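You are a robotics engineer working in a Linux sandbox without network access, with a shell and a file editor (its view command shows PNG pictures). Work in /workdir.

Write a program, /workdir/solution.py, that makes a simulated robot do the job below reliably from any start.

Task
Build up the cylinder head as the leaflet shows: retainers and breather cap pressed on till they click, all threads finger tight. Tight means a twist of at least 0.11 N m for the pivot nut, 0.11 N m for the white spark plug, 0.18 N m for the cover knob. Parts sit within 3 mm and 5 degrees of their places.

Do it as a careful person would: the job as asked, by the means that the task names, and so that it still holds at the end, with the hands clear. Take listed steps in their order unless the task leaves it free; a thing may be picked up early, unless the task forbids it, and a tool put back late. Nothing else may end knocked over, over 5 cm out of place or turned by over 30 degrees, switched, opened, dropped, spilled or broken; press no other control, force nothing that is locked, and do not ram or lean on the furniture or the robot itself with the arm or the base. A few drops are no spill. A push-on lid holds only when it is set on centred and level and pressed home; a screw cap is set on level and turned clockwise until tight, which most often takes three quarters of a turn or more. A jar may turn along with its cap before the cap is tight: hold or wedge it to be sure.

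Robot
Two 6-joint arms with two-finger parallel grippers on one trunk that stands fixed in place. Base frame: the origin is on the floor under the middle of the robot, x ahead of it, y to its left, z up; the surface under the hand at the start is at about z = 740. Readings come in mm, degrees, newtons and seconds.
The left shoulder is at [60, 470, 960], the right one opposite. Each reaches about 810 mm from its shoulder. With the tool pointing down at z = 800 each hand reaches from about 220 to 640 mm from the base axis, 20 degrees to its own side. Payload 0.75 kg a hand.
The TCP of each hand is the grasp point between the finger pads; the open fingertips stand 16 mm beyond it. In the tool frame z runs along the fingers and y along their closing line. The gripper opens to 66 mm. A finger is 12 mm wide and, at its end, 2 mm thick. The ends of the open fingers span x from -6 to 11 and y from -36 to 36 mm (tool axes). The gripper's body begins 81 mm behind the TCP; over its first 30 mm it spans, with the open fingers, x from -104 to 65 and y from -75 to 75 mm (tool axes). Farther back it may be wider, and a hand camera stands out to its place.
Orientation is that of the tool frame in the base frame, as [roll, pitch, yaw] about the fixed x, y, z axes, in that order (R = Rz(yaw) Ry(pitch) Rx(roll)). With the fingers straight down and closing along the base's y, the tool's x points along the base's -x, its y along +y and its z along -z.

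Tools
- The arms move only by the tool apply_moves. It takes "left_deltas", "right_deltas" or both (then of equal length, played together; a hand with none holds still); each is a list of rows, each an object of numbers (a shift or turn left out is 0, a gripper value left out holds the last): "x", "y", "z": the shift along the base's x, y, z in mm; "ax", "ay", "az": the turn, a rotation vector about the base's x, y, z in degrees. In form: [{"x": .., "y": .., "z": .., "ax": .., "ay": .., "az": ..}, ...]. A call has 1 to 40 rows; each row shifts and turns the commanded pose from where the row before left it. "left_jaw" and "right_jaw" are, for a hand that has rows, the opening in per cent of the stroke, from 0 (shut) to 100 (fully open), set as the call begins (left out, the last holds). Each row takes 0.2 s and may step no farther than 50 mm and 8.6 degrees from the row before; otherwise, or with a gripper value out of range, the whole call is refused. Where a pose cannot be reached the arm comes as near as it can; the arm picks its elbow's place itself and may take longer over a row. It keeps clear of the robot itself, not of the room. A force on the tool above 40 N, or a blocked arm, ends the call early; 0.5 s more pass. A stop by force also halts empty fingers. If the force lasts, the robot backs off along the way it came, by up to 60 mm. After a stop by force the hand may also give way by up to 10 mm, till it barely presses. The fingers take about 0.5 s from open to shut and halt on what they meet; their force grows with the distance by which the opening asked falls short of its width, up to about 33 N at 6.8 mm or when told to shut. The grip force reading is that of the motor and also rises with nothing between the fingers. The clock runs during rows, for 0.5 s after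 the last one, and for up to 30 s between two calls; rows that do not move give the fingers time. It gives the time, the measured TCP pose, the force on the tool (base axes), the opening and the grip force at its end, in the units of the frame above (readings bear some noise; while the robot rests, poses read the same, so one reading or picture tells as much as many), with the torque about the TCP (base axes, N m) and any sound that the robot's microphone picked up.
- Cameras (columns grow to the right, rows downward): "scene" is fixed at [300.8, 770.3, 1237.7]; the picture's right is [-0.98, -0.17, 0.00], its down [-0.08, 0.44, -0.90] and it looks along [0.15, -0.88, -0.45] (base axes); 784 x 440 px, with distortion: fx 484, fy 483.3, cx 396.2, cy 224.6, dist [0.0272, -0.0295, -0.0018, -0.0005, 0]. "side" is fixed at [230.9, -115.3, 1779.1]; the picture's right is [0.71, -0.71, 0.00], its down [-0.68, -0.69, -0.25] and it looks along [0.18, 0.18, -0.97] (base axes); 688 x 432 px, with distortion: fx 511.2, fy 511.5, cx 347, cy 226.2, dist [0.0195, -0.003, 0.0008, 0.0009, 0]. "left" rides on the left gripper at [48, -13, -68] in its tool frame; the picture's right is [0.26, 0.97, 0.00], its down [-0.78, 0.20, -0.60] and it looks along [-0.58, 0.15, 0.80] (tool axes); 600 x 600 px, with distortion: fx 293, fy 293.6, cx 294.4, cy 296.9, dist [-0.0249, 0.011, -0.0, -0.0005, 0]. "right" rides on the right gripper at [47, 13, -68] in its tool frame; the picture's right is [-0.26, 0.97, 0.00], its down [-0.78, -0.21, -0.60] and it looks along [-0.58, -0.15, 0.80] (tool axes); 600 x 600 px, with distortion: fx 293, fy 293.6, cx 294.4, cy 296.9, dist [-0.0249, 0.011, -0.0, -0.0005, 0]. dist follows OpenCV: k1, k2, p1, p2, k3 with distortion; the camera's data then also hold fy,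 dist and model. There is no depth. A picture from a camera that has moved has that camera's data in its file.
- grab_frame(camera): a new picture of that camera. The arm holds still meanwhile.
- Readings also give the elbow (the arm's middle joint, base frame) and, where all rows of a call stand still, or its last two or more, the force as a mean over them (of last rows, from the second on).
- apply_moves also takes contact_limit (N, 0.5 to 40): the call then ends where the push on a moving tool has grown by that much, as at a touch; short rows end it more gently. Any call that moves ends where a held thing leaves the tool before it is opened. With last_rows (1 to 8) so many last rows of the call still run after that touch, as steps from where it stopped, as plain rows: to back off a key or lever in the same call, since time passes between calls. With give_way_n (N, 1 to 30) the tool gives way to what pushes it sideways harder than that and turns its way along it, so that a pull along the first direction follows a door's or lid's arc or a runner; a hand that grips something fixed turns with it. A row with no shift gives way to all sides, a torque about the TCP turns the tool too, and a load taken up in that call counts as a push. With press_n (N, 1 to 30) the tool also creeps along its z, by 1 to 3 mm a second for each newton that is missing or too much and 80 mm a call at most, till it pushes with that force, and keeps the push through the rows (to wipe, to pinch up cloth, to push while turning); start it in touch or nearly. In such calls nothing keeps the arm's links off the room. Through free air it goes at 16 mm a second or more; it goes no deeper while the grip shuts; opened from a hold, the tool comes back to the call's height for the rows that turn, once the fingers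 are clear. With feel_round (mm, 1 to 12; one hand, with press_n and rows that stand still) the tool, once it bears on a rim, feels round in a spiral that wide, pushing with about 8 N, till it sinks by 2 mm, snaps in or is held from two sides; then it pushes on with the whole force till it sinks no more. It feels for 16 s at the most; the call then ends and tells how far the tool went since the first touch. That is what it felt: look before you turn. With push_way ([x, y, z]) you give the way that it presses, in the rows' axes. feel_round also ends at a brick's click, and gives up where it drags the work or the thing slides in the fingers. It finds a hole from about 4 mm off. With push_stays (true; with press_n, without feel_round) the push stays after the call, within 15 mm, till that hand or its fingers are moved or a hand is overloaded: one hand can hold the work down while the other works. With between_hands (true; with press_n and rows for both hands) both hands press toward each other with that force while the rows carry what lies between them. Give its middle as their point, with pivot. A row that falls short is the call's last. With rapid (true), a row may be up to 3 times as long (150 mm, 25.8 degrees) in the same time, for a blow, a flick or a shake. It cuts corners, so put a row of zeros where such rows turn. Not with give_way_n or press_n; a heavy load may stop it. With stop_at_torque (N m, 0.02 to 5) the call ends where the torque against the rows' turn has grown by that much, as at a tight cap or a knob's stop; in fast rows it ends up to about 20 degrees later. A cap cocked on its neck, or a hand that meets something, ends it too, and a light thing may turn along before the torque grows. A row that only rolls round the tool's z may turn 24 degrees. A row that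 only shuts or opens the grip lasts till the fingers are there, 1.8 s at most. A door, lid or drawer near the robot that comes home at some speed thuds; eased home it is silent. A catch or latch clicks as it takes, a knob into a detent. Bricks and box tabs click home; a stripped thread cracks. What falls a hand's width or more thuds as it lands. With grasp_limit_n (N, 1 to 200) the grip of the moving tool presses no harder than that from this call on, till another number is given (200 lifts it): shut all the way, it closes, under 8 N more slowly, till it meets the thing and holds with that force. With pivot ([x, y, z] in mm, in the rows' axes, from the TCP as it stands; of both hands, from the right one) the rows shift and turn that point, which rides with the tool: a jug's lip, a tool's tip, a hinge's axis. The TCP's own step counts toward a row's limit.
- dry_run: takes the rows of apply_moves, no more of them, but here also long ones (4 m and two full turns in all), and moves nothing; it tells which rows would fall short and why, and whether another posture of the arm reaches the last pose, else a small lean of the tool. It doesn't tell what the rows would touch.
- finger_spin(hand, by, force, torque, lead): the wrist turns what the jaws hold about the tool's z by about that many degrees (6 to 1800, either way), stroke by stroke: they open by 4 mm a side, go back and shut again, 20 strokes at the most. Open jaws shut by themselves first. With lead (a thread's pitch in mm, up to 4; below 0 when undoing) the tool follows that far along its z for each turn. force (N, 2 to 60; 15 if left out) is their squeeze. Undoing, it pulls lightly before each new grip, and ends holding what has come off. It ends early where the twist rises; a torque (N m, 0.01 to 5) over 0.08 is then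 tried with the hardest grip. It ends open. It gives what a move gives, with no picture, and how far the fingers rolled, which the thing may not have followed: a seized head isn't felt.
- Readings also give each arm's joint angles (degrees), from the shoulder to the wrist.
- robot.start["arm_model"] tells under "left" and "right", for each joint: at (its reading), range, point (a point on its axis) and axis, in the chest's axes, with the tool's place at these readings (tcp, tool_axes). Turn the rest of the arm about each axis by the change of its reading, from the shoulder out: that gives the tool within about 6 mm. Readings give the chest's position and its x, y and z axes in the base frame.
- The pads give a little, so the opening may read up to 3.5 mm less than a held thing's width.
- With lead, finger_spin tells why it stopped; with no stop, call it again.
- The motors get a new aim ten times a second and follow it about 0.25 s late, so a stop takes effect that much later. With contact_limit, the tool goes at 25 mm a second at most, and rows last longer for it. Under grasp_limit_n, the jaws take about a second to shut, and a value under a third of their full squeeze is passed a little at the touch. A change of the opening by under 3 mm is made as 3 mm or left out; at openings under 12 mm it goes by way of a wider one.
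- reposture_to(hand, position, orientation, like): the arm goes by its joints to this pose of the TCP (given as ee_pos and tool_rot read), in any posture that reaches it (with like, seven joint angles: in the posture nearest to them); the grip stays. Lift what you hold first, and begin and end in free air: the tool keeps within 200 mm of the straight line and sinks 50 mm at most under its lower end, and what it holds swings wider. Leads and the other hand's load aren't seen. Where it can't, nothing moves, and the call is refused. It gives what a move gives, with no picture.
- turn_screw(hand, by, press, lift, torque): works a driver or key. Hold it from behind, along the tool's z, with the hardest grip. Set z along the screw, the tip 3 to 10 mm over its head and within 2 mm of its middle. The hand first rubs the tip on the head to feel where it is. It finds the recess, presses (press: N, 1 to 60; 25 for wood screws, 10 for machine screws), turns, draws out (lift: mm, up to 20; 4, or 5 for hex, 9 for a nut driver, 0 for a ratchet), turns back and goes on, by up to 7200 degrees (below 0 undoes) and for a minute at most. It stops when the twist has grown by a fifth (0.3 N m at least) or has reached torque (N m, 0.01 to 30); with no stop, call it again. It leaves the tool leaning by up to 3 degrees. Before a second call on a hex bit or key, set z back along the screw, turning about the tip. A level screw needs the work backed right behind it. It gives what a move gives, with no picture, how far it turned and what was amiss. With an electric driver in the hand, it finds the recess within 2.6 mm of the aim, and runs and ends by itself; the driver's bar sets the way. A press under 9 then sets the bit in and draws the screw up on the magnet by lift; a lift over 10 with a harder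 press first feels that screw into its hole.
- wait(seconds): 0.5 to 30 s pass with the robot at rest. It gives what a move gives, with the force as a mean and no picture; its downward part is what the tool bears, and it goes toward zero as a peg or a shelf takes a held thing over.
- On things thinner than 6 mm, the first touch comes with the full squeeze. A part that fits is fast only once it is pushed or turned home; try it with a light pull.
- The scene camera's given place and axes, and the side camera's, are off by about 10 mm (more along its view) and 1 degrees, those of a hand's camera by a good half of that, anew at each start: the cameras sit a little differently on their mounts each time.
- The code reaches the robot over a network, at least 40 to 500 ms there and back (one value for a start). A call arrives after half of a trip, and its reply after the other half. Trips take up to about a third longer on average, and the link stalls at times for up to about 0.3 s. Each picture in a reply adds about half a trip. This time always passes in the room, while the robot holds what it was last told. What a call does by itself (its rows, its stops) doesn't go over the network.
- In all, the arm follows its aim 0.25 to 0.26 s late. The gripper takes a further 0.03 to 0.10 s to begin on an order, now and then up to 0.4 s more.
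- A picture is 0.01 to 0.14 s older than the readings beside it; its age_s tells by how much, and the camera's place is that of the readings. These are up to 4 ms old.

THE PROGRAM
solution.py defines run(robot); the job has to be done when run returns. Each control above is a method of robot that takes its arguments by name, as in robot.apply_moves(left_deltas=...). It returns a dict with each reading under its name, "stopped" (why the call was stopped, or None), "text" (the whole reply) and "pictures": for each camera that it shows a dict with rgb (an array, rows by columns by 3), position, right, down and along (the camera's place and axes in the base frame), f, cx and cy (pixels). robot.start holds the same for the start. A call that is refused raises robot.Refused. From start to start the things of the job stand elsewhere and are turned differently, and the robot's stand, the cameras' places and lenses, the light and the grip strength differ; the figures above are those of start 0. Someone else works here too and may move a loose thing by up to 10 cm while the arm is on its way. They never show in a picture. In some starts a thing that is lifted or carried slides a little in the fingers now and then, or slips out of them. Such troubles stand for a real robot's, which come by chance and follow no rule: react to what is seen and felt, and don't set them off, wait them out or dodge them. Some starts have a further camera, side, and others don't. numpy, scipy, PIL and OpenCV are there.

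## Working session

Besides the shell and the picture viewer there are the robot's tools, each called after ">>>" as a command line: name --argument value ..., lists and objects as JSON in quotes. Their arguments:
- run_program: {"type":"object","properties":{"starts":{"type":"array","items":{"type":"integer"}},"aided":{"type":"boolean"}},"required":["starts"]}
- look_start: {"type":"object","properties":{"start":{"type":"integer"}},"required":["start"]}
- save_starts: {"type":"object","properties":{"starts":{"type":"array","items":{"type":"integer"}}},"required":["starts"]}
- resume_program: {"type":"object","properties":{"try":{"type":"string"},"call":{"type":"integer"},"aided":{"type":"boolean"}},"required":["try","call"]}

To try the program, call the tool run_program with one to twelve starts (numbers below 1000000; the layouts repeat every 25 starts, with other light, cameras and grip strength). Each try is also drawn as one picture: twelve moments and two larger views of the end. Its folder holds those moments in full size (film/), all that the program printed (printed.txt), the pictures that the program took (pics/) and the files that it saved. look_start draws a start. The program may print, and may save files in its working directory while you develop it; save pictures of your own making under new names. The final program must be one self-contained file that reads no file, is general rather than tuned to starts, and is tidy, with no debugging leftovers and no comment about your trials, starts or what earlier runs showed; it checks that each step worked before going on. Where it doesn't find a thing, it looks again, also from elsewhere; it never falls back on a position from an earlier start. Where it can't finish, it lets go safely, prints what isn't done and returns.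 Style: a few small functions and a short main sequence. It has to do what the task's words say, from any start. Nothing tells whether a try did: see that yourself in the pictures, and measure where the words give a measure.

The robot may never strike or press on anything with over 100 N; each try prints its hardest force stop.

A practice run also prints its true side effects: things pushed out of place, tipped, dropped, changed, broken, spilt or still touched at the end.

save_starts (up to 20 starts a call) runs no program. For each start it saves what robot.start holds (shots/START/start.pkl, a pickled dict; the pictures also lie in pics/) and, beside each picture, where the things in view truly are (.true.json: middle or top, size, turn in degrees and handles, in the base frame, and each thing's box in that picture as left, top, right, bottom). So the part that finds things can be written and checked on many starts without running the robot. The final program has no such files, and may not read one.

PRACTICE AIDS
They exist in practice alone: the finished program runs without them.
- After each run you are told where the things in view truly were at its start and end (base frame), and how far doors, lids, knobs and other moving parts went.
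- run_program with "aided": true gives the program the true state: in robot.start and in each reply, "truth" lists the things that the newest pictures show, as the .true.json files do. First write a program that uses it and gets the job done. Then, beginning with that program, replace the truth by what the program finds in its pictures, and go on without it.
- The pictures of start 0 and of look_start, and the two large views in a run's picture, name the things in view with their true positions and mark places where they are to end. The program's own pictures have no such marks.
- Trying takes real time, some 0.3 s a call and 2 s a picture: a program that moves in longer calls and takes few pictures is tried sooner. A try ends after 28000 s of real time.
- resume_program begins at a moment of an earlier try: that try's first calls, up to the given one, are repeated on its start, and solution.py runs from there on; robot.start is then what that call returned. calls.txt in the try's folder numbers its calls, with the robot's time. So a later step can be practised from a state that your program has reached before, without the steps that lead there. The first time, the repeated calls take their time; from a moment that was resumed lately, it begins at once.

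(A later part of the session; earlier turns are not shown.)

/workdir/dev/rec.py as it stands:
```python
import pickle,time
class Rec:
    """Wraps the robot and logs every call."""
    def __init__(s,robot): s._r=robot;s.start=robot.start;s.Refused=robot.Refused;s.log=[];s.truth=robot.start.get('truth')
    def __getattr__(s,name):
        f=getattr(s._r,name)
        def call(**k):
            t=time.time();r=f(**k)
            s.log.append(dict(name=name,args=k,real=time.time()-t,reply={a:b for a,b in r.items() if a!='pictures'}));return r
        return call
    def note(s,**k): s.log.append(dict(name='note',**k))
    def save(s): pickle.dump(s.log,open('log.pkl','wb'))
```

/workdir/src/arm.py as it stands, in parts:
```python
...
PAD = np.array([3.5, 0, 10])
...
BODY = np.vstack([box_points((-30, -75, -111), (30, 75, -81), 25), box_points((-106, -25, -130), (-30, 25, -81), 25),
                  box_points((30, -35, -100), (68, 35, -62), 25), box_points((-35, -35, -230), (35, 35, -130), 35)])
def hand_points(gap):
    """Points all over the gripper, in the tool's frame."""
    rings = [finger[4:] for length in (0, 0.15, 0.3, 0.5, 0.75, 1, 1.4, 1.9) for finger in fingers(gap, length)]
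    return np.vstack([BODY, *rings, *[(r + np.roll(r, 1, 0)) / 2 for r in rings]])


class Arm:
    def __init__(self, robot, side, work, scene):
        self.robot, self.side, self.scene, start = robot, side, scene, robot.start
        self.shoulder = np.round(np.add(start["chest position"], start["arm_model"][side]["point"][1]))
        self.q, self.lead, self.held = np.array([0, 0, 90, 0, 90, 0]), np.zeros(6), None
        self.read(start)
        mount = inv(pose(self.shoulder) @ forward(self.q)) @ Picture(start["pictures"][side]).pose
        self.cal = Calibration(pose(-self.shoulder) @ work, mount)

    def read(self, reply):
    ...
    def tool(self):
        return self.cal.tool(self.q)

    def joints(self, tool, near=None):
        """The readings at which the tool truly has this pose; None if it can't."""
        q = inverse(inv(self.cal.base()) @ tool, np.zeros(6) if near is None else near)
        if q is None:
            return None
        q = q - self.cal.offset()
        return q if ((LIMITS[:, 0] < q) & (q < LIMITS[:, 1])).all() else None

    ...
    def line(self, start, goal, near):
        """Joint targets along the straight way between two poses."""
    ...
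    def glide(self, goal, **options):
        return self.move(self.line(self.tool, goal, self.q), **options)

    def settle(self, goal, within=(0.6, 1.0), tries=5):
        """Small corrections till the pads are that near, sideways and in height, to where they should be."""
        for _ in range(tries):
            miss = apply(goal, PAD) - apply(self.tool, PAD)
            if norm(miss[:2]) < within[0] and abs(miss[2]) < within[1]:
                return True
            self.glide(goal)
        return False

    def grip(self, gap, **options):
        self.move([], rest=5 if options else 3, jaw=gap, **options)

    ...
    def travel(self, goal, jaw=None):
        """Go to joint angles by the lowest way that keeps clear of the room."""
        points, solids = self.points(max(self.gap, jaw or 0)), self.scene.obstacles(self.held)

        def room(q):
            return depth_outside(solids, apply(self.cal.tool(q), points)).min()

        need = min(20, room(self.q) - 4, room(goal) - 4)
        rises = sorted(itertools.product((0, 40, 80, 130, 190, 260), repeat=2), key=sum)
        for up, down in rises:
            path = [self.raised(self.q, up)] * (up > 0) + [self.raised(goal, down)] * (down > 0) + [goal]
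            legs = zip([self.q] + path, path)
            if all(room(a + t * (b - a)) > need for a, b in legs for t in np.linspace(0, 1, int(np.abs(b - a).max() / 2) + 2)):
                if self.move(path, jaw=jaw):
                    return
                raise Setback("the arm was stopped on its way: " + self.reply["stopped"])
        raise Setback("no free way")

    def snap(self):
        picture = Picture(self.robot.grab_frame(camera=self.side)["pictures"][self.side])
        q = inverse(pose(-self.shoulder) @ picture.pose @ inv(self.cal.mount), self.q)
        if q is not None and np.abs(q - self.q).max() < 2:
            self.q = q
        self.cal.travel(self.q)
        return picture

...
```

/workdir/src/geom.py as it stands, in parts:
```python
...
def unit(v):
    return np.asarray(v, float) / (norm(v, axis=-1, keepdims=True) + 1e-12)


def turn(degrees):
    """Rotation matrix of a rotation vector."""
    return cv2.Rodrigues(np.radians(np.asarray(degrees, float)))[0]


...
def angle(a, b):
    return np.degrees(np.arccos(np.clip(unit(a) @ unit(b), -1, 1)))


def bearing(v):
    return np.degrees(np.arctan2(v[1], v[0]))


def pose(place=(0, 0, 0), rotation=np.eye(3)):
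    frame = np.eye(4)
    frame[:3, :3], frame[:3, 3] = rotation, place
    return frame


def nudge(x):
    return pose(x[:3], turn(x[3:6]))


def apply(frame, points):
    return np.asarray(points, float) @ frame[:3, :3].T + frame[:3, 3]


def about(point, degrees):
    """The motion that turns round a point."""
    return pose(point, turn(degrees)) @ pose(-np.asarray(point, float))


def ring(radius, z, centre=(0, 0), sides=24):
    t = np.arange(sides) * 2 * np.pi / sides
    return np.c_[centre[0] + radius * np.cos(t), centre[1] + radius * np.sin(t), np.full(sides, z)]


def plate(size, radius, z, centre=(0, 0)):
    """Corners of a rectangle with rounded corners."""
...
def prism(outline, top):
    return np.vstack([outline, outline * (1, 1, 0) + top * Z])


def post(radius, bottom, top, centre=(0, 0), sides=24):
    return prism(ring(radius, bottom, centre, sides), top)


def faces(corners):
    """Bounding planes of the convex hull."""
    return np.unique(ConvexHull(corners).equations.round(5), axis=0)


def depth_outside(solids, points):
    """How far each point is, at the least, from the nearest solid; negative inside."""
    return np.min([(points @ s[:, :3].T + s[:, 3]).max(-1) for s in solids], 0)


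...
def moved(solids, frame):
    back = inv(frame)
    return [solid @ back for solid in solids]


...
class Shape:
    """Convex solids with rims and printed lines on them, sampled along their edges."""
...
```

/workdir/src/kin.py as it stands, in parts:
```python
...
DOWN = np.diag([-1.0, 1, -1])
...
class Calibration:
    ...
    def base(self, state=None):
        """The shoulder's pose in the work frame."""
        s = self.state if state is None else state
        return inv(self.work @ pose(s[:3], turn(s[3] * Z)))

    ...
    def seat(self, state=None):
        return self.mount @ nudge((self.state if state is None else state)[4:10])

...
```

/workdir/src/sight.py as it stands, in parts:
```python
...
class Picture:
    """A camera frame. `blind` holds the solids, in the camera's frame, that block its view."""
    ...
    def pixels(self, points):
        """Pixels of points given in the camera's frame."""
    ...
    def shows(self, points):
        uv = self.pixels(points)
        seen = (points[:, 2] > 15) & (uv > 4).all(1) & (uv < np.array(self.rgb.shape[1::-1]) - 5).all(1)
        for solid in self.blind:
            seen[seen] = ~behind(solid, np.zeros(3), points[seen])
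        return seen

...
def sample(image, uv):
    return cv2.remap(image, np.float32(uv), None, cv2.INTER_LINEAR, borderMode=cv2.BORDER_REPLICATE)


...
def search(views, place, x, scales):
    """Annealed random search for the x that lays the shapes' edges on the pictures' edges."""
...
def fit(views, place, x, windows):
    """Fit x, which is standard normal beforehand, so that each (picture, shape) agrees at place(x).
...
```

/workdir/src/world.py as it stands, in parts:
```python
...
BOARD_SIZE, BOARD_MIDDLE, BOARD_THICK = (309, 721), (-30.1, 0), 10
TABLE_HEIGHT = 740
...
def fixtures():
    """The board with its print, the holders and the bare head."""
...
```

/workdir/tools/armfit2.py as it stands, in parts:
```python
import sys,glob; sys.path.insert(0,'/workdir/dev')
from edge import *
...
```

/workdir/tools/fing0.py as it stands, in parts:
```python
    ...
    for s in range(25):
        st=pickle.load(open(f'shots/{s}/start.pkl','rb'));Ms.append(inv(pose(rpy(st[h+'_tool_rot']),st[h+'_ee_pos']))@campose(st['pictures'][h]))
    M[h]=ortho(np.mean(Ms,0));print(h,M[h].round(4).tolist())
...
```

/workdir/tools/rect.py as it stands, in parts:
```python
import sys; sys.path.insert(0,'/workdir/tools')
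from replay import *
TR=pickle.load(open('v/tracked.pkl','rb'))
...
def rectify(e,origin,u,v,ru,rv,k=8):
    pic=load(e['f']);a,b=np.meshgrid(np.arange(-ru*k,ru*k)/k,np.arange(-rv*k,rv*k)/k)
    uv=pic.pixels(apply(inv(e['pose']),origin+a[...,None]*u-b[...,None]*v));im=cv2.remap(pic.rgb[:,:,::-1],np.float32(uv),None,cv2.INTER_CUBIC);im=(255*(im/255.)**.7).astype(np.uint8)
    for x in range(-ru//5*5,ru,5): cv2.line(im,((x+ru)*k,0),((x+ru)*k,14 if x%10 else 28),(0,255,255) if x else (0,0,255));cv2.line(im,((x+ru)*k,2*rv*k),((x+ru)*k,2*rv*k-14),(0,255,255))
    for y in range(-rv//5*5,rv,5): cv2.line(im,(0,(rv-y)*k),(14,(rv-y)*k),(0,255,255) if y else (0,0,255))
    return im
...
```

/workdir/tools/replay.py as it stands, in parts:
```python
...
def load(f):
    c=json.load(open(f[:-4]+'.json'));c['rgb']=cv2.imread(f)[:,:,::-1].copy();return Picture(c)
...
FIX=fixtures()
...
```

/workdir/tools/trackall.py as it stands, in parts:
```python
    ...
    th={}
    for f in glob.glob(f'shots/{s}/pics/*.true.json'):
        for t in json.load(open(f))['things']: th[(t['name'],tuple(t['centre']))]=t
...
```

View /workdir/v/a.png

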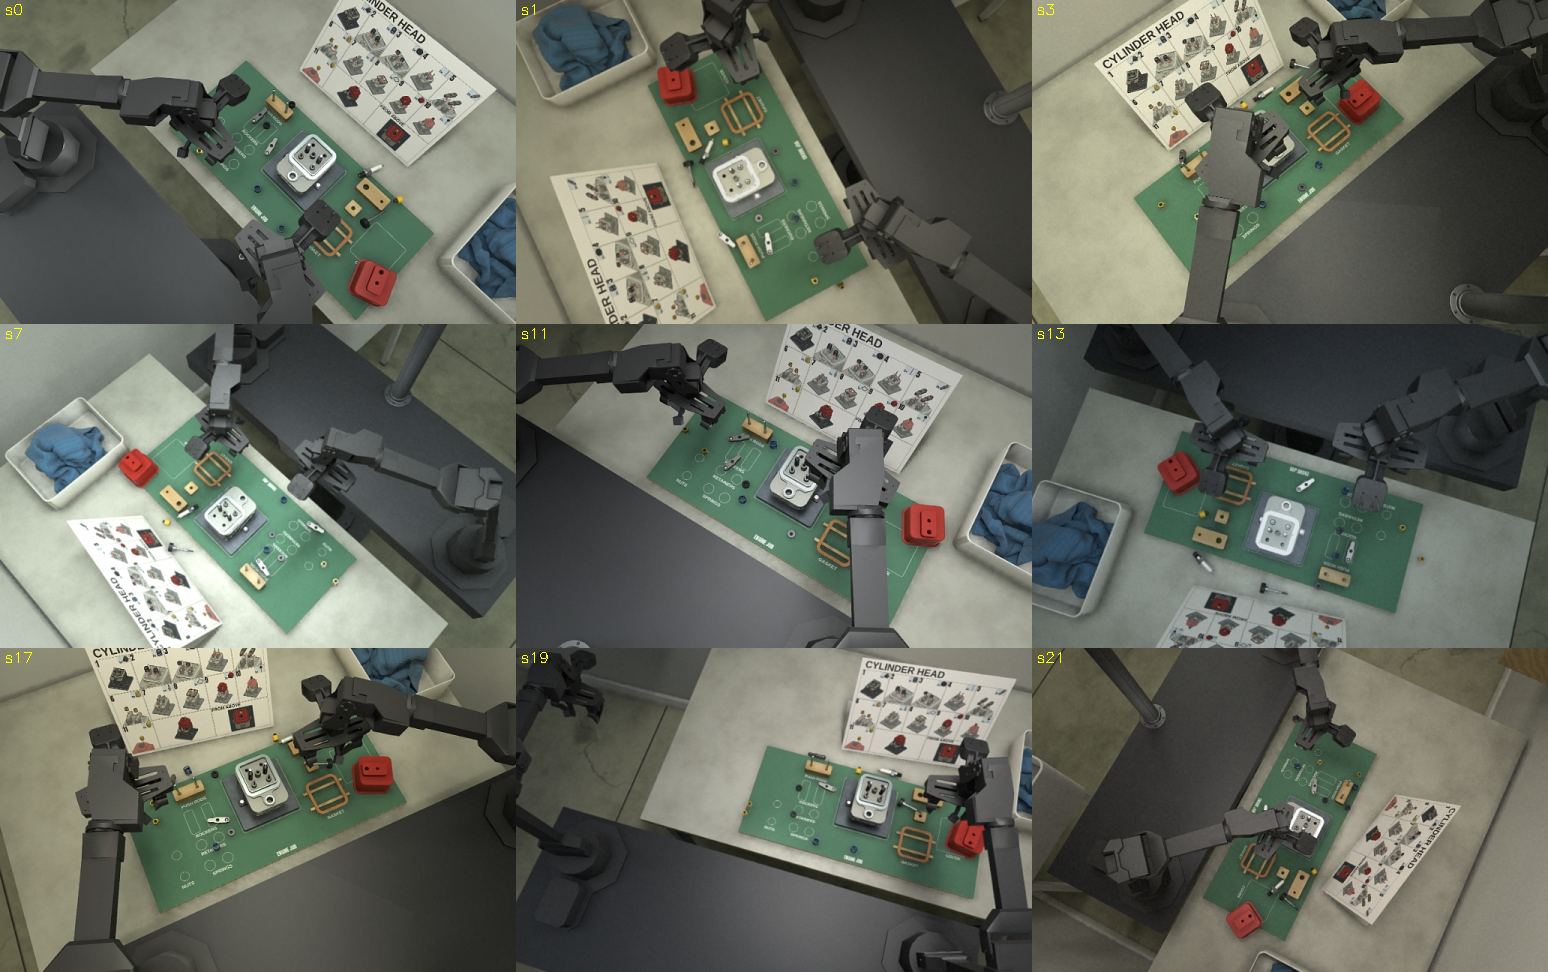

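```bash
cd /workdir && cat >> src/world.py <<'E'


def find_board(pictures):
    """The rough pose of the work frame in the base frame, from the board's green."""
    grid = np.dstack([*np.mgrid[0:1000:8, -1000:1000:8], np.full((125, 250), TABLE_HEIGHT + BOARD_THICK)])
    green, seen = np.zeros((2, *grid.shape[:2]), np.float32)
    for picture in pictures:
        points = apply(inv(picture.pose), grid)
        r, g, b = sample(cv2.blur(np.float32(picture.rgb), (3, 3)), picture.pixels(points)).transpose(2, 0, 1) + 4
        shown = picture.shows(points.reshape(-1, 3)).reshape(seen.shape)
        green += shown * (g > 1.27 * r) * (g > b) * (b > 0.7 * g)
        seen += shown * (g > 0.4 * np.percentile(picture.rgb, 90))
    vote, fits = green / np.maximum(np.maximum(seen, green), 1), []
    for yaw in np.arange(-30, 30.1, 1.5):
        cells = np.dstack(np.mgrid[-440:441:8, -440:441:8]) @ turn(yaw * Z)[:2, :2]
        inside = (np.abs(cells - BOARD_MIDDLE) < np.divide(BOARD_SIZE, 2)).all(2) & (np.abs(cells) > 80).any(2)
        score = cv2.filter2D(vote, -1, np.float32(inside), borderType=cv2.BORDER_CONSTANT)
        score = cv2.GaussianBlur(score, (0, 0), 2)
        fits.append((score.max(), yaw, grid.reshape(-1, 3)[score.argmax()]))
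    score, yaw, place = max(fits, key=lambda found: found[0] * (1 - (found[1] / 100) ** 2))
    return pose(place, turn(yaw * Z)) if score > 300 else None
E
cat > tools/board.py <<'E'
import sys; sys.path.insert(0,'/workdir/tools')
from replay import *
def head(s):
    for f in glob.glob(f'shots/{s}/pics/*.true.json'):
        for t in json.load(open(f))['things']:
            if 'head' in t['name']: return np.r_[t['centre'][:2],750]
ims=[];out={}
for s in range(25):
    st=pickle.load(open(f'shots/{s}/start.pkl','rb'));P={k:Picture(v) for k,v in st['pictures'].items()};H=head(s)
    t=time.time();a=find_board(P.values());b=find_board([P[k] for k in('scene','left','right')])
    o=[]
    for k in('scene','side'):
        p=P[k];base=inv(a)@p.pose;S=np.r_[12,12,15,1.2,1.2,1.2,20,20,2]
        def place(x): x=x*S;return [inv(pose([x[6],x[7],0],turn(x[8]*Z))@base@nudge(x))]
        V=[(p,FIX)];x=search(V,place,np.zeros(9),np.geomspace(25,2.5,10));x,_,sh=fit(V,place,x,(5,3,2,2));p.pose=inv(place(x)[0]);o.append(round(sh,2));out[s,k]=p.pose,sh
    print(s,a[:3,3]-H,round(bearing(a[:,0])),b[:3,3]-H,round(bearing(b[:,0])),o,round(time.time()-t,1))
    g=np.dstack([*np.mgrid[420:-200:-2.5,420:-560:-2.5],np.full((248,392),-10.)]);p=P['side']
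    im=sample(p.rgb[:,:,::-1].copy(),p.pixels(apply(inv(p.pose),g)))
    for x in(150,200,250): im[int((420-x)/2.5),::3]=(0,0,255)
    cv2.putText(im,str(s),(3,14),0,.5,(0,255,255));ims.append(im)
cv2.imwrite('v/a.png',np.vstack([np.hstack(ims[k:k+5]) for k in range(0,25,5)]));pickle.dump(out,open('v/fixedcams.pkl','wb'))
E
python tools/board.py
```

```text
0 [-9. -8.  0.] -2 [-9. -8.  0.] -3 [np.float64(0.88), np.float64(0.85)] 1.9
1 [1. 6. 0.] 0 [ -7. -10.   0.] 0 [np.float64(0.89), np.float64(0.87)] 1.8
2 [9. 8. 0.] 0 [ 1. 24.  0.] 0 [np.float64(0.85), np.float64(0.77)] 1.8
3 [3. 4. 0.] 0 [-5. 12.  0.] 0 [np.float64(0.84), np.float64(0.73)] 1.8
4 [-1.  6.  0.] 0 [-9. -2.  0.] 2 [np.float64(0.92), np.float64(0.74)] 1.7
5 [ 1. 14.  0.] 0 [-7. 22.  0.] -4 [np.float64(0.8), np.float64(0.92)] 1.8
6 [9. 6. 0.] -3 [25. 14.  0.] -3 [np.float64(0.87), np.float64(0.9)] 1.8
7 [-7. -4.  0.] 0 [-23.  -4.   0.] -2 [np.float64(0.92), np.float64(0.89)] 1.8
8 [ 1. -6.  0.] 0 [ 9. -6.  0.] 0 [np.float64(0.91), np.float64(0.9)] 1.8
9 [17. 10.  0.] 0 [9. 2. 0.] 0 [np.float64(0.67), np.float64(0.93)] 1.8
10 [  9. -22.   0.] 0 [ 17. -22.   0.] 0 [np.float64(0.82), np.float64(0.91)] 1.8
11 [ 3. -8.  0.] 0 [ 3. -8.  0.] -2 [np.float64(0.74), np.float64(0.77)] 1.8
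12 [-7. -2.  0.] -2 [-7.  6.  0.] -3 [np.float64(0.93), np.float64(0.9)] 1.8
13 [ 1. -2.  0.] 0 [ 1. -2.  0.] 0 [np.float64(0.87), np.float64(0.89)] 1.9
14 [ 9. 14.  0.] 0 [9. 6. 0.] 0 [np.float64(0.92), np.float64(0.59)] 1.8
15 [ 9. 10.  0.] 0 [ 1. 10.  0.] 0 [np.float64(0.89), np.float64(0.86)] 1.7
16 [-7. 10.  0.] -2 [-7. 10.  0.] -3 [np.float64(0.9), np.float64(0.9)] 1.8
17 [-5. 12.  0.] 0 [-13.  12.   0.] 0 [np.float64(0.93), np.float64(0.88)] 1.7
18 [1. 0. 0.] 0 [9. 8. 0.] 0 [np.float64(0.87), np.float64(0.8)] 1.7
19 [9. 2. 0.] -2 [  9. -14.   0.] -3 [np.float64(0.84), np.float64(0.91)] 1.8
20 [-7. -8.  0.] -2 [-15.   0.   0.] -2 [np.float64(0.86), np.float64(0.87)] 1.8
21 [ 3. 12.  0.] 0 [-5. 12.  0.] 0 [np.float64(0.88), np.float64(0.85)] 1.7
22 [-7.  6.  0.] 0 [-7. 14.  0.] 0 [np.float64(0.81), np.float64(0.75)] 1.8
23 [9. 6. 0.] 0 [9. 6. 0.] -2 [np.float64(0.86), np.float64(0.75)] 1.8
24 [ 1. 14.  0.] 0 [ 1. 14.  0.] -3 [np.float64(0.86), np.float64(0.72)] 1.8
```

View /workdir/v/a.png

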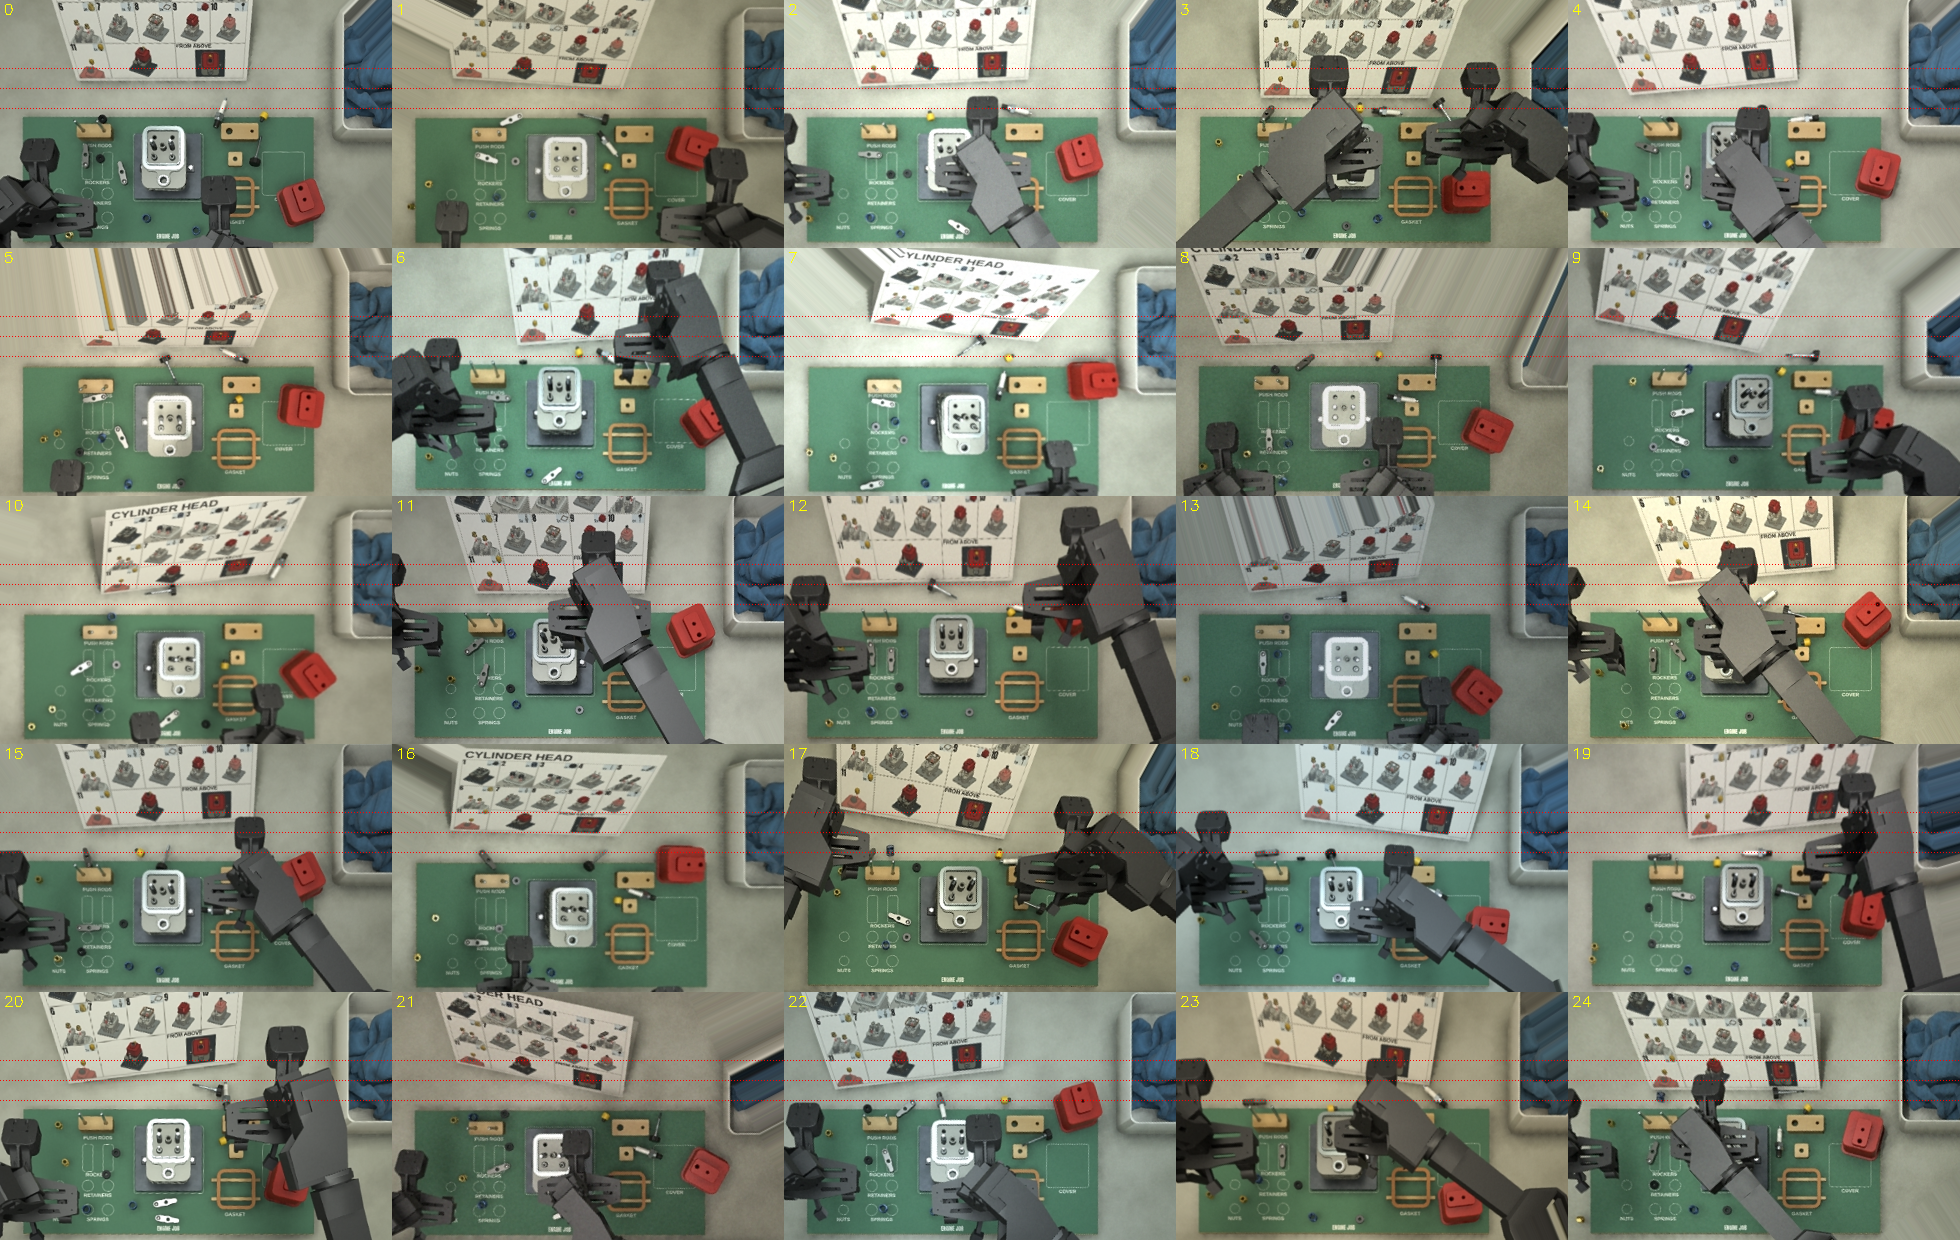

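```bash
cd /workdir && cat > tools/leaf.py <<'E'
import sys; sys.path.insert(0,'/workdir/tools')
from rect import *
D=[e for k,v in TR.items() if '004' in k for e in v[0] if e['share']>.75]
sift=cv2.SIFT_create();F=[]
for e in D:
    p=load(e['f']);k,d=sift.detectAndCompute(p.rgb,None);K=np.array([[p.focal[0],0,p.centre[0]],[0,p.focal[1],p.centre[1]],[0,0,1]])
    r=np.c_[cv2.undistortPoints(np.float32([a.pt for a in k])[:,None],K,p.dist)[:,0],np.ones(len(k))];F.append((e,unit(r@e['pose'][:3,:3].T),d))
P=[]
for (a,ra,da),(b,rb,db) in itertools.combinations(F,2):
    for m,n in cv2.BFMatcher().knnMatch(da,db,k=2):
        if m.distance>.6*n.distance: continue
        u,v=ra[m.queryIdx],rb[m.trainIdx]
        if angle(u,v)<12: continue
        t=np.linalg.lstsq(np.c_[u,-v],b['pose'][:3,3]-a['pose'][:3,3],rcond=None)[0];p1,p2=a['pose'][:3,3]+t[0]*u,b['pose'][:3,3]+t[1]*v
        if norm(p1-p2)<1.5 and p1[0]>160 and p1[2]>5 and abs(p1[1])<260: P.append(p1)
P=np.array(P);w=np.ones(len(P),bool)
for th in(20,10,5,3,2): c=P[w].mean(0);n=np.linalg.svd(P[w]-c)[2][2];w=abs((P-c)@n)<th
n*=np.sign(n[2]);print(len(P),w.sum(),c,n,angle(n,Z),bearing(-n))
u=unit(np.cross(Z,n));v=np.cross(n,u);o=c-v*(c[2]+10)/v[2];print(o,u,v)
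ims=[]
for name in('034_right','056_right'):
    e=[e for e in D if name in e['f']][0];ims.append(rectify(e,o+150*v,u,v,300,180,1.5) if 0 else None)
    a,b=np.meshgrid(np.arange(-300,300,.5),np.arange(340,-20,-.5));pic=load(e['f']);im=sample(pic.rgb[:,:,::-1].copy(),pic.pixels(apply(inv(e['pose']),o+a[...,None]*u+b[...,None]*v)))
    for x in range(-300,300,50): cv2.line(im,(2*x+600,0),(2*x+600,720),(0,0,255) if x==0 else (255,0,0),1);cv2.putText(im,str(x),(2*x+602,12),0,.4,(0,255,255))
    for y in range(0,340,50): cv2.line(im,(0,680-2*y),(1200,680-2*y),(255,0,0),1);cv2.putText(im,str(y),(2,678-2*y),0,.4,(0,255,255))
    ims[-1]=im
cv2.imwrite('v/a.png',np.vstack(ims))
E
python tools/leaf.py
```

```text
3168 2573 [231.71 -46.68  94.51] [-0.87 -0.01  0.5 ] 59.98191925542583 0.34344595502077113
[171.32 -47.04 -10.  ] [ 0.01 -1.    0.  ] [0.5  0.   0.87]
```

View /workdir/v/a.png

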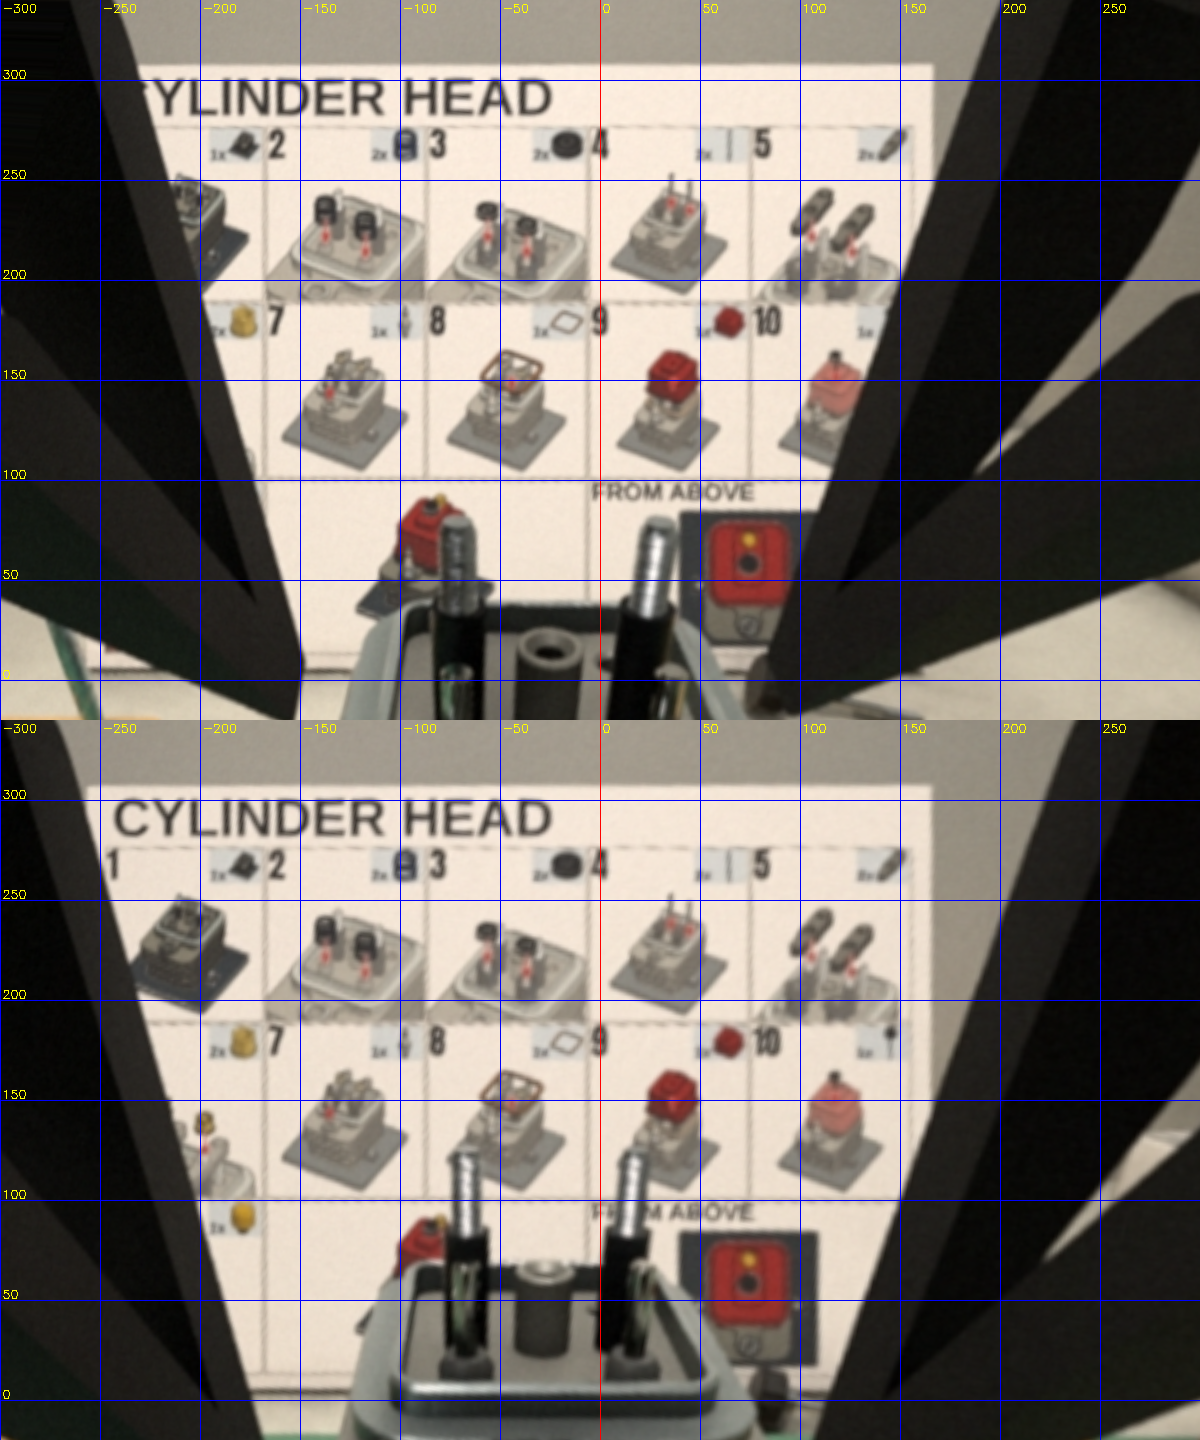

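```bash
cd /workdir
cat > src/parts.py <<'E'
from arm import *

# ---------------------------------------------------------------- the parts
# A part's frame has its origin in the middle of its underside.


class Kind:
    """`turns`: how often in a full turn it looks the same. `grips`: (middle, bearing, width) of each grip."""

    def __init__(self, name, pieces, grips, rims=(), turns=24, step=1.0):
        self.name, self.grips, self.turns = name, grips, turns
        self.shape = Shape([corners for corners, _ in pieces], rims, step=step)
        self.tints = np.array([tint for _, tint in pieces])
        self.middle = (self.shape.corners.min(0) + self.shape.corners.max(0)) / 2


def hexagon(across, bottom, top):
    return post(across / 3 ** 0.5, bottom, top, sides=6)


def band(outer, inner, top):
    """A flat loop as convex pieces."""
    pairs = zip(outer, inner, np.roll(outer, 1, 0), np.roll(inner, 1, 0))
    return [prism(np.array(corners), top) for corners in pairs]


SPRING = Kind("valve spring", [(post(9.8, 0, 22), BLUE)], [((0, 0, 16), 0, 19.5)], [ring(7.3, 22)])
RETAINER = Kind("spring retainer", [(post(10.2, 0, 7), BLACK)], [((0, 0, 6.3), 0, 20.4)], [ring(4.2, 7)])
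ROD = Kind("push rod", [(post(3.5, 0, 94), STEEL)], [((0, 0, 85), 0, 7)])
ROCKER = Kind("rocker arm", [(prism(np.vstack([ring(7.7, 0, (24, 0)), ring(8.7, 0), ring(5.5, 0, (-22, 0))]), 10), STEEL),
                             (post(5, 10, 12.5, (24, 0)), STEEL)],
              [((9, 0, 6.5), heading, 16.6) for heading in (0, 180)], [ring(4.5, 10)], turns=1)
NUT = Kind("pivot nut", [(hexagon(13, 1.5, 13), YELLOW), (post(8, 0, 1.5), YELLOW)], [((0, 0, 8.5), 0, 13)], [ring(4.5, 13)], turns=6)
PLUG = Kind("spark plug", [(post(6, 0, 16), STEEL), (post(9.5, 16, 24), STEEL), (hexagon(21, 24, 34), STEEL),
                           (post(6.2, 34, 70), WHITE), (post(2.5, 70, 77), STEEL)], [((0, 0, 46), 0, 12.4)], turns=6)
GASKET = Kind("gasket", [(piece, YELLOW) for piece in band(plate((98, 94), 18, 0), plate((80, 76), 9, 0), 4)],
              [((x, y, 6.3), heading, 9) for x in range(-28, 29, 14) for y in (-42.5, 42.5) for heading in (0, 180)], turns=2, step=2)
COVER = Kind("rocker cover", [(prism(plate((98, 94), 18, 0), 4), RED), (prism(plate((82, 78), 11, 4), 52), RED),
                              (prism(plate((67, 35), 8, 52, (7, 0)), 65), RED)],
             [((0, 0, 60), heading, 35) for heading in (0, 180)], [ring(3.5, 65), ring(4.7, 65, (28, 0))], turns=1, step=2)
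KNOB = Kind("cover knob", [(post(3, 0, 56), STEEL), (post(6.5, 56, 62), BLACK), (post(13.3, 62, 76), BLACK)], [((0, 0, 69), 0, 26)])
CAP = Kind("breather cap", [(post(4.4, 0, 9), BLACK), (post(9, 9, 24), YELLOW)], [((0, 0, 17), 0, 18)])


class Part:
    def __init__(self, kind, goal):
        self.kind, self.goal, self.pose, self.done = kind, pose(goal), None, False


class Scene:
    def __init__(self):
        self.fixtures, self.leaflet = fixtures(), faces(LEAFLET)
        goals = [(SPRING, (-4, 96)), (RETAINER, (-4, 118)), (ROD, (42, 34)), (ROCKER, (18, 128)), (NUT, (18, 138))]
        self.parts = [Part(kind, (x, y, z)) for kind, (x, z) in goals for y in SIDES]
        self.parts += [Part(PLUG, (-54.2, 0, 82)), Part(GASKET, (18, 0, 98)), Part(COVER, (18, 0, 102)),
                       Part(KNOB, (18, 0, 111)), Part(CAP, (46, 0, 158))]

    def obstacles(self, *but):
        solids = [*self.fixtures.solids, self.leaflet, faces(TABLE)]
        for part in self.parts:
            if part.pose is not None and part not in but:
                solids += moved(part.kind.shape.solids, part.pose)
        return solids
E
cat > src/plan.py <<'E'
from parts import *

# ---------------------------------------------------------------- choosing grips

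OPENING = 12


def grip_frame(middle, heading, lean):
    """The tool's pose in a part's frame; with a positive lean the camera hangs lower."""
    return pose(middle, turn(heading * Z) @ turn(-lean * Y) @ DOWN) @ pose(-PAD)


def spun(frame, count):
    return [frame @ pose(rotation=turn(360 * k / count * Z)) for k in range(count)]


def lifted(frame, height):
    return pose(height * Z) @ frame


def strain(arm, tool):
    """How awkward a pose is for the arm."""
    q = arm.joints(tool)
    if q is None or arm.joints(lifted(tool, 40), q) is None or (abs(q[4]) < 14 and abs(q[3]) > 12):
        return np.inf
    return (max(0, 48 - q[2]) / 14) ** 2 + (q[3] / 70) ** 2 + (q[5] / 130) ** 4 + (angle(tool[:3, 2], -Z) / 22) ** 2


def cramp(tool, gap, solids):
    """How near the hand comes to things on its way down to this pose."""
    points = apply(tool, hand_points(gap))
    room = np.min([depth_outside(solids, points + height * Z) for height in (0, 8, 20, 40)], 0)
    body, finger = room[:len(BODY)].min(), room[len(BODY):].min()
    side = depth_outside(solids, points + 5 * Z).min()
    return np.inf if body < 4 or finger < 0.3 else 8 / body + 6 / max(side, 0.1)


def nearby(solids, point, reach=260):
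    return [solid for solid in solids if depth_outside([solid], point[None])[0] < reach]


def best_pose(arm, tools, gap, solids, extra=lambda tool: 0):
    """The cost and number of the best of these poses."""
    costs = [strain(arm, tool) + extra(tool) for tool in tools]
    best = np.inf, None
    for k in np.argsort(costs):
        if costs[k] >= best[0]:
            break
        best = min(best, (costs[k] + cramp(tools[k], gap, solids), k), key=lambda found: found[0])
    return best
E
python - <<'E'
import sys,time;sys.path.insert(0,'/workdir/src')
t=time.time()
from plan import *
print(time.time()-t);s=Scene();o=s.obstacles();print(len(o),sum(len(a) for a in o),len(hand_points(20)))
t=time.time();print(cramp(pose((-4,20,112),DOWN)@pose(-PAD),30,o),time.time()-t)
E
```

```text
0.8303582668304443
18 344 278
1.3311731701036809 0.0028002262115478516
```

```bash
cd /workdir && python - <<'E'
import re
s=open('src/arm.py').read()
s=s.replace('''    def settle(self, goal, within=(0.6, 1.0), tries=5):
        """Small corrections till the pads are that near, sideways and in height, to where they should be."""
        for _ in range(tries):
            miss = apply(goal, PAD) - apply(self.tool, PAD)''','''    def settle(self, goal, point=PAD, within=(0.6, 1.0), tries=5):
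        """Small corrections till a point of the tool is that near, sideways and in height, to where it should be."""
        for _ in range(tries):
            miss = apply(goal, point) - apply(self.tool, point)''')
s=s.replace("self.scene.obstacles(self.held)","self.scene.obstacles(self.held)")
open('src/arm.py','w').write(s)
E
cat > dev/phys.py <<'E'
import sys,pickle,time; sys.path[:0]=['/workdir/src','/workdir/dev']
from plan import *
from rec import Rec
np.set_printoptions(suppress=True,linewidth=200,precision=1)
LOG=None
def say(*a):
    global LOG
    if LOG is None: LOG=open('log.txt','w')
    print(len([e for e in W.robot.log if e['name']!='note'])+W.first,*a,file=LOG,flush=True)
NAMES={'valve spring':SPRING,'spring retainer':RETAINER,'push rod':ROD,'rocker arm':ROCKER,'pivot nut':NUT,'white spark plug':PLUG,'cork gasket':GASKET,'rocker cover':COVER,'cover knob':KNOB,'breather cap':CAP}
class W: first=0
def truth():
    for e in W.robot.log[::-1]:
        if e['name']=='grab_frame': return things(e['reply']['truth'])
    return things(W.robot.start['truth'])
def things(t): return t['things'] if isinstance(t,dict) else t
def true_pose(t):
    k=NAMES[t['name']];R=turn((t['yaw']+90)*Z);return pose(np.array(t['centre'])-W.H-R@k.middle,R)
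def told(kind,at):
    c=[t for t in truth() if NAMES.get(t['name']) is kind]
    if not c: return None
    t=min(c,key=lambda t:norm(t['centre']-W.H-at));return f"{t['name']} {true_pose(t)[:3,3]} yaw {(t['yaw']+270)%360-180} tilt {t['tilt']}"
def show(p): return f"{p[:3,3]} z{np.degrees(p[:2,2])} yaw {bearing(p[:,0]):.0f}"
def setup(robot):
    W.robot=robot=Rec(robot);T=truth();W.H=np.r_[[t for t in T if 'head' in t['name']][0]['centre'][:2],750]
    W.scene=scene=Scene();work=find_board([Picture(p) for p in robot.start['pictures'].values()])
    W.arms={s:Arm(robot,s,work,scene) for s in('left','right')};W.work=work
    for t in T:
        if t['name'] in NAMES:
            free=[p for p in scene.parts if p.kind is NAMES[t['name']] and p.pose is None]
            if free: free[0].pose=true_pose(t);free[0].tilt=t['tilt']
    for a in W.arms.values():
        p=a.look(True);say('look',a.side,p.finger_share,p.share)
def save(tag):
    n=len([e for e in W.robot.log if e['name']!='note'])+W.first
    for a in W.arms.values(): a.robot=None;a.reply=None
    pickle.dump((n,W.H,W.work,[(p.pose,p.done) for p in W.scene.parts],{s:{k:v for k,v in a.__dict__.items() if k not in('scene','held')}|{'held':a.held and W.scene.parts.index(a.held)} for s,a in W.arms.items()}),open(f'state_{tag}.pkl','wb'))
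    for a in W.arms.values(): a.robot=W.robot
    W.robot.save();say('saved',tag)
def restore(robot,path):
    W.robot=Rec(robot);W.first,W.H,W.work,parts,arms=pickle.load(open(path,'rb'));W.scene=Scene();W.arms={}
    for p,(a,b) in zip(W.scene.parts,parts): p.pose,p.done=a,b
    for s,d in arms.items():
        a=W.arms[s]=Arm.__new__(Arm);a.__dict__.update(d);a.robot,a.scene=W.robot,W.scene;a.held=None if d['held'] is None else W.scene.parts[d['held']]
def look(arm,fingers=False,**k):
    p=arm.look(fingers);W.robot.note(pose=p.pose,seat=arm.cal.seat(),tool=arm.tool,gap=arm.gap,share=p.share,hold=arm.hold if arm.held else None,held=arm.held and arm.held.kind.name,side=arm.side,**k);return p
def refit(part,pictures,spread=(2,2,.5,1,1,5)):
    mid=apply(part.pose,part.kind.middle)
    def at(x): x=x*spread;return pose(x[:3])@about(mid,x[3:])@part.pose
    x,_,share=fit([(p,part.kind.shape) for p in pictures],lambda x:[inv(p.pose)@at(x) for p in pictures],np.zeros(6),(7,4,2,2))
    return at(x),share
def inhand(arm,picture,spread=(1.5,.4,1,1.5,3,3)):
    def at(x): x=x*spread;return pose(x[:3])@about(PAD,x[3:])@arm.hold
    x,_,share=fit([(picture,arm.held.kind.shape)],lambda x:[inv(arm.cal.seat())@at(x)],np.zeros(6),(9,5,3,2))
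    return at(x),share,x*spread
def choose(part,arms,leans=(0,12,24,34,-12,-24),goal=None):
    k=part.kind;out=[];goal=part.goal if goal is None else goal
    s1=nearby(W.scene.obstacles(part),part.pose[:3,3]);s2=nearby(W.scene.obstacles(part),goal[:3,3])
    for arm in arms:
        for (m,h,w),lean in itertools.product(k.grips,leans):
            G=grip_frame(np.add(m,Z*abs(lean)/20),h,lean);A=[f@G for f in spun(part.pose,k.turns)];B=[f@G for f in spun(goal,24 if k.turns>2 else k.turns)]
            a,i=best_pose(arm,A,w+OPENING,s1)
            if i is None or a==np.inf: continue
            b,j=best_pose(arm,B,w+4,s2)
            if b<np.inf: out.append((a+b,arm,G,w,A[i]@inv(G),B[j]@inv(G),lean))
    return min(out,key=lambda o:o[0]) if out else None
def state(arm):
    r,s=arm.reply,arm.side
    return f"pad {apply(arm.tool,PAD)} F {r[s+'_force']} T {r[s+'_wrist_torque']} gap {arm.gap} gf {r[s+'_gripper_force']} {r['stopped']} "+' '.join(l for l in r['text'].split('\n') if not l.startswith(('left_','right_','time_s','chest','truth')))[:400]
def pick(arm,part,G,w,start):
    part.pose=start
    arm.travel(arm.joints(lifted(start@G,40)),jaw=66);p=look(arm,True,tag='pre');f,sh=refit(part,[p]);say(' pre',f'{p.share:.2f} {p.finger_share:.2f} fit {show(f)} {sh:.2f} |',told(part.kind,start[:3,3]))
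    arm.glide(lifted(start@G,14),jaw=min(66,w+OPENING));p2=look(arm,tag='near');f,sh=refit(part,[p,p2]);say(' near',f'{p2.share:.2f} fit {show(f)} {sh:.2f} miss',apply(lifted(start@G,14),PAD)-apply(arm.tool,PAD))
    arm.glide(lifted(start@G,1));say('  miss',apply(start@G,PAD)-apply(arm.tool,PAD));ok=arm.settle(start@G,within=(.8,.8));p3=look(arm,tag='at');say(' at',ok,f'{p3.share:.2f} miss',apply(start@G,PAD)-apply(arm.tool,PAD))
    arm.grip(0);say(' shut',state(arm));arm.hold=inv(arm.tool)@start;arm.hold[1,3]=inv(G)[1,3];arm.held=part
    arm.glide(lifted(arm.tool,40 if part.kind is ROD else 25));p=look(arm,tag='held');h,sh,x=inhand(arm,p);say(' held',f'gap {arm.gap} {p.share:.2f} inhand {x} {sh:.2f} pred {show(arm.tool@arm.hold)} |',told(part.kind,start[:3,3]+30*Z))
def hover(arm,goal,height):
    part=arm.held;tip=arm.hold[:3,3]
    def aim(h): return pose(np.r_[goal[:2,3],h],goal[:3,:3])@inv(arm.hold)
    arm.travel(arm.joints(aim(height+22)))
    for h in(10,3,0):
        p=look(arm,tag='hover');hh,sh,x=inhand(arm,p);say(' hover',f'{p.share:.2f} inhand {x} {sh:.2f} pred {show(arm.tool@arm.hold)} fit {show(arm.tool@hh)} |',told(part.kind,goal[:3,3]));arm.glide(aim(height+h))
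    ok=arm.settle(aim(height),tip);p=look(arm,tag='hover');say(' over',ok,f'{p.share:.2f} pred {show(arm.tool@arm.hold)} |',told(part.kind,goal[:3,3]))
    return aim
def down(arm,aim,h,**k):
    arm.glide(aim(h),pace=.3,**k);s=state(arm);look(arm,tag='down');say(' down to',h,show(arm.tool@arm.hold),s,'|',told(arm.held.kind,aim(h)[:3,3]))
def release(arm,more=6):
    part=arm.held;part.pose=arm.tool@arm.hold;arm.grip(arm.gap+more);arm.held=None;say(' open',state(arm));arm.glide(lifted(arm.tool,45));look(arm,tag='after');say(' after',told(part.kind,part.pose[:3,3]))
def park(arm):
    s=1 if arm.side=='left' else -1;arm.travel(np.array([-s*10.,-25,125,0,70,0]))
E
cat > solution.py <<'E'
import sys; sys.path.insert(0,'/workdir/dev')
from phys import *
def run(robot):
    try:
        setup(robot);L,R=W.arms['left'],W.arms['right'];park(R)
        for part,top in zip(W.scene.parts[:6],(128,128,128,128,97,97)):
            c=choose(part,[L]);say(part.kind.name,c and (c[0],c[6],show(c[4]),show(c[5])))
            if c is None: continue
            _,arm,G,w,start,goal,lean=c
            pick(arm,part,G,w,start);aim=hover(arm,goal,top+3)
            if part.kind is SPRING: down(arm,aim,110);down(arm,aim,96)
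            if part.kind is RETAINER:
                for h in(120,115,110,105,98,90): down(arm,aim,h)
            if part.kind is ROD:
                for h in(88,60,42,32): down(arm,aim,h)
            release(arm);save(str(W.scene.parts.index(part)))
    finally: W.robot.save()
E
python - <<'E'
import json,glob
for s in (3,13,17):
    th={}
    for f in glob.glob(f'/workdir/shots/{s}/pics/*.true.json'):
        for t in json.load(open(f))['things']: th[(t['name'],tuple(t['centre']))]=t
    print(s,'; '.join(f"{k[0].split()[-1]} {int(k[1][0])},{int(k[1][1])},{int(k[1][2])} t{t['tilt']}" for k,t in sorted(th.items())))
E
```

```text
3 cap 553,64,749 t90; gasket 330,-65,760 t0; knob 536,-147,753 t90; head 405,100,824 t0; nut 375,358,757 t0; nut 462,412,757 t0; rod 485,250,797 t0; rod 485,300,797 t0; arm 370,252,757 t0; arm 533,294,756 t23; cover 338,-186,783 t0; retainer 258,97,754 t0; retainer 452,244,754 t0; spring 275,22,761 t0; spring 290,207,761 t0; plug 541,-4,751 t90
13 cap 480,-165,759 t90; gasket 380,-115,760 t0; knob 620,83,749 t80; head 455,50,824 t0; nut 353,367,757 t0; nut 419,441,747 t180; rod 535,200,797 t0; rod 535,250,797 t0; arm 319,79,757 t0; arm 459,250,757 t0; cover 393,-263,783 t0; retainer 412,206,754 t0; retainer 572,192,754 t0; spring 301,190,761 t0; spring 481,214,761 t0; plug 607,-124,750 t90
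17 cap 548,-13,749 t90; gasket 330,-65,760 t0; knob 417,-82,765 t92; head 405,100,824 t0; nut 446,386,757 t0; nut 498,376,757 t0; rod 485,250,797 t0; rod 485,300,797 t0; arm 382,233,757 t0; arm 535,311,755 t21; cover 324,-201,783 t0; retainer 338,215,754 t0; retainer 510,191,754 t0; spring 317,266,761 t0; spring 554,256,749 t90; plug 523,-50,761 t90
```

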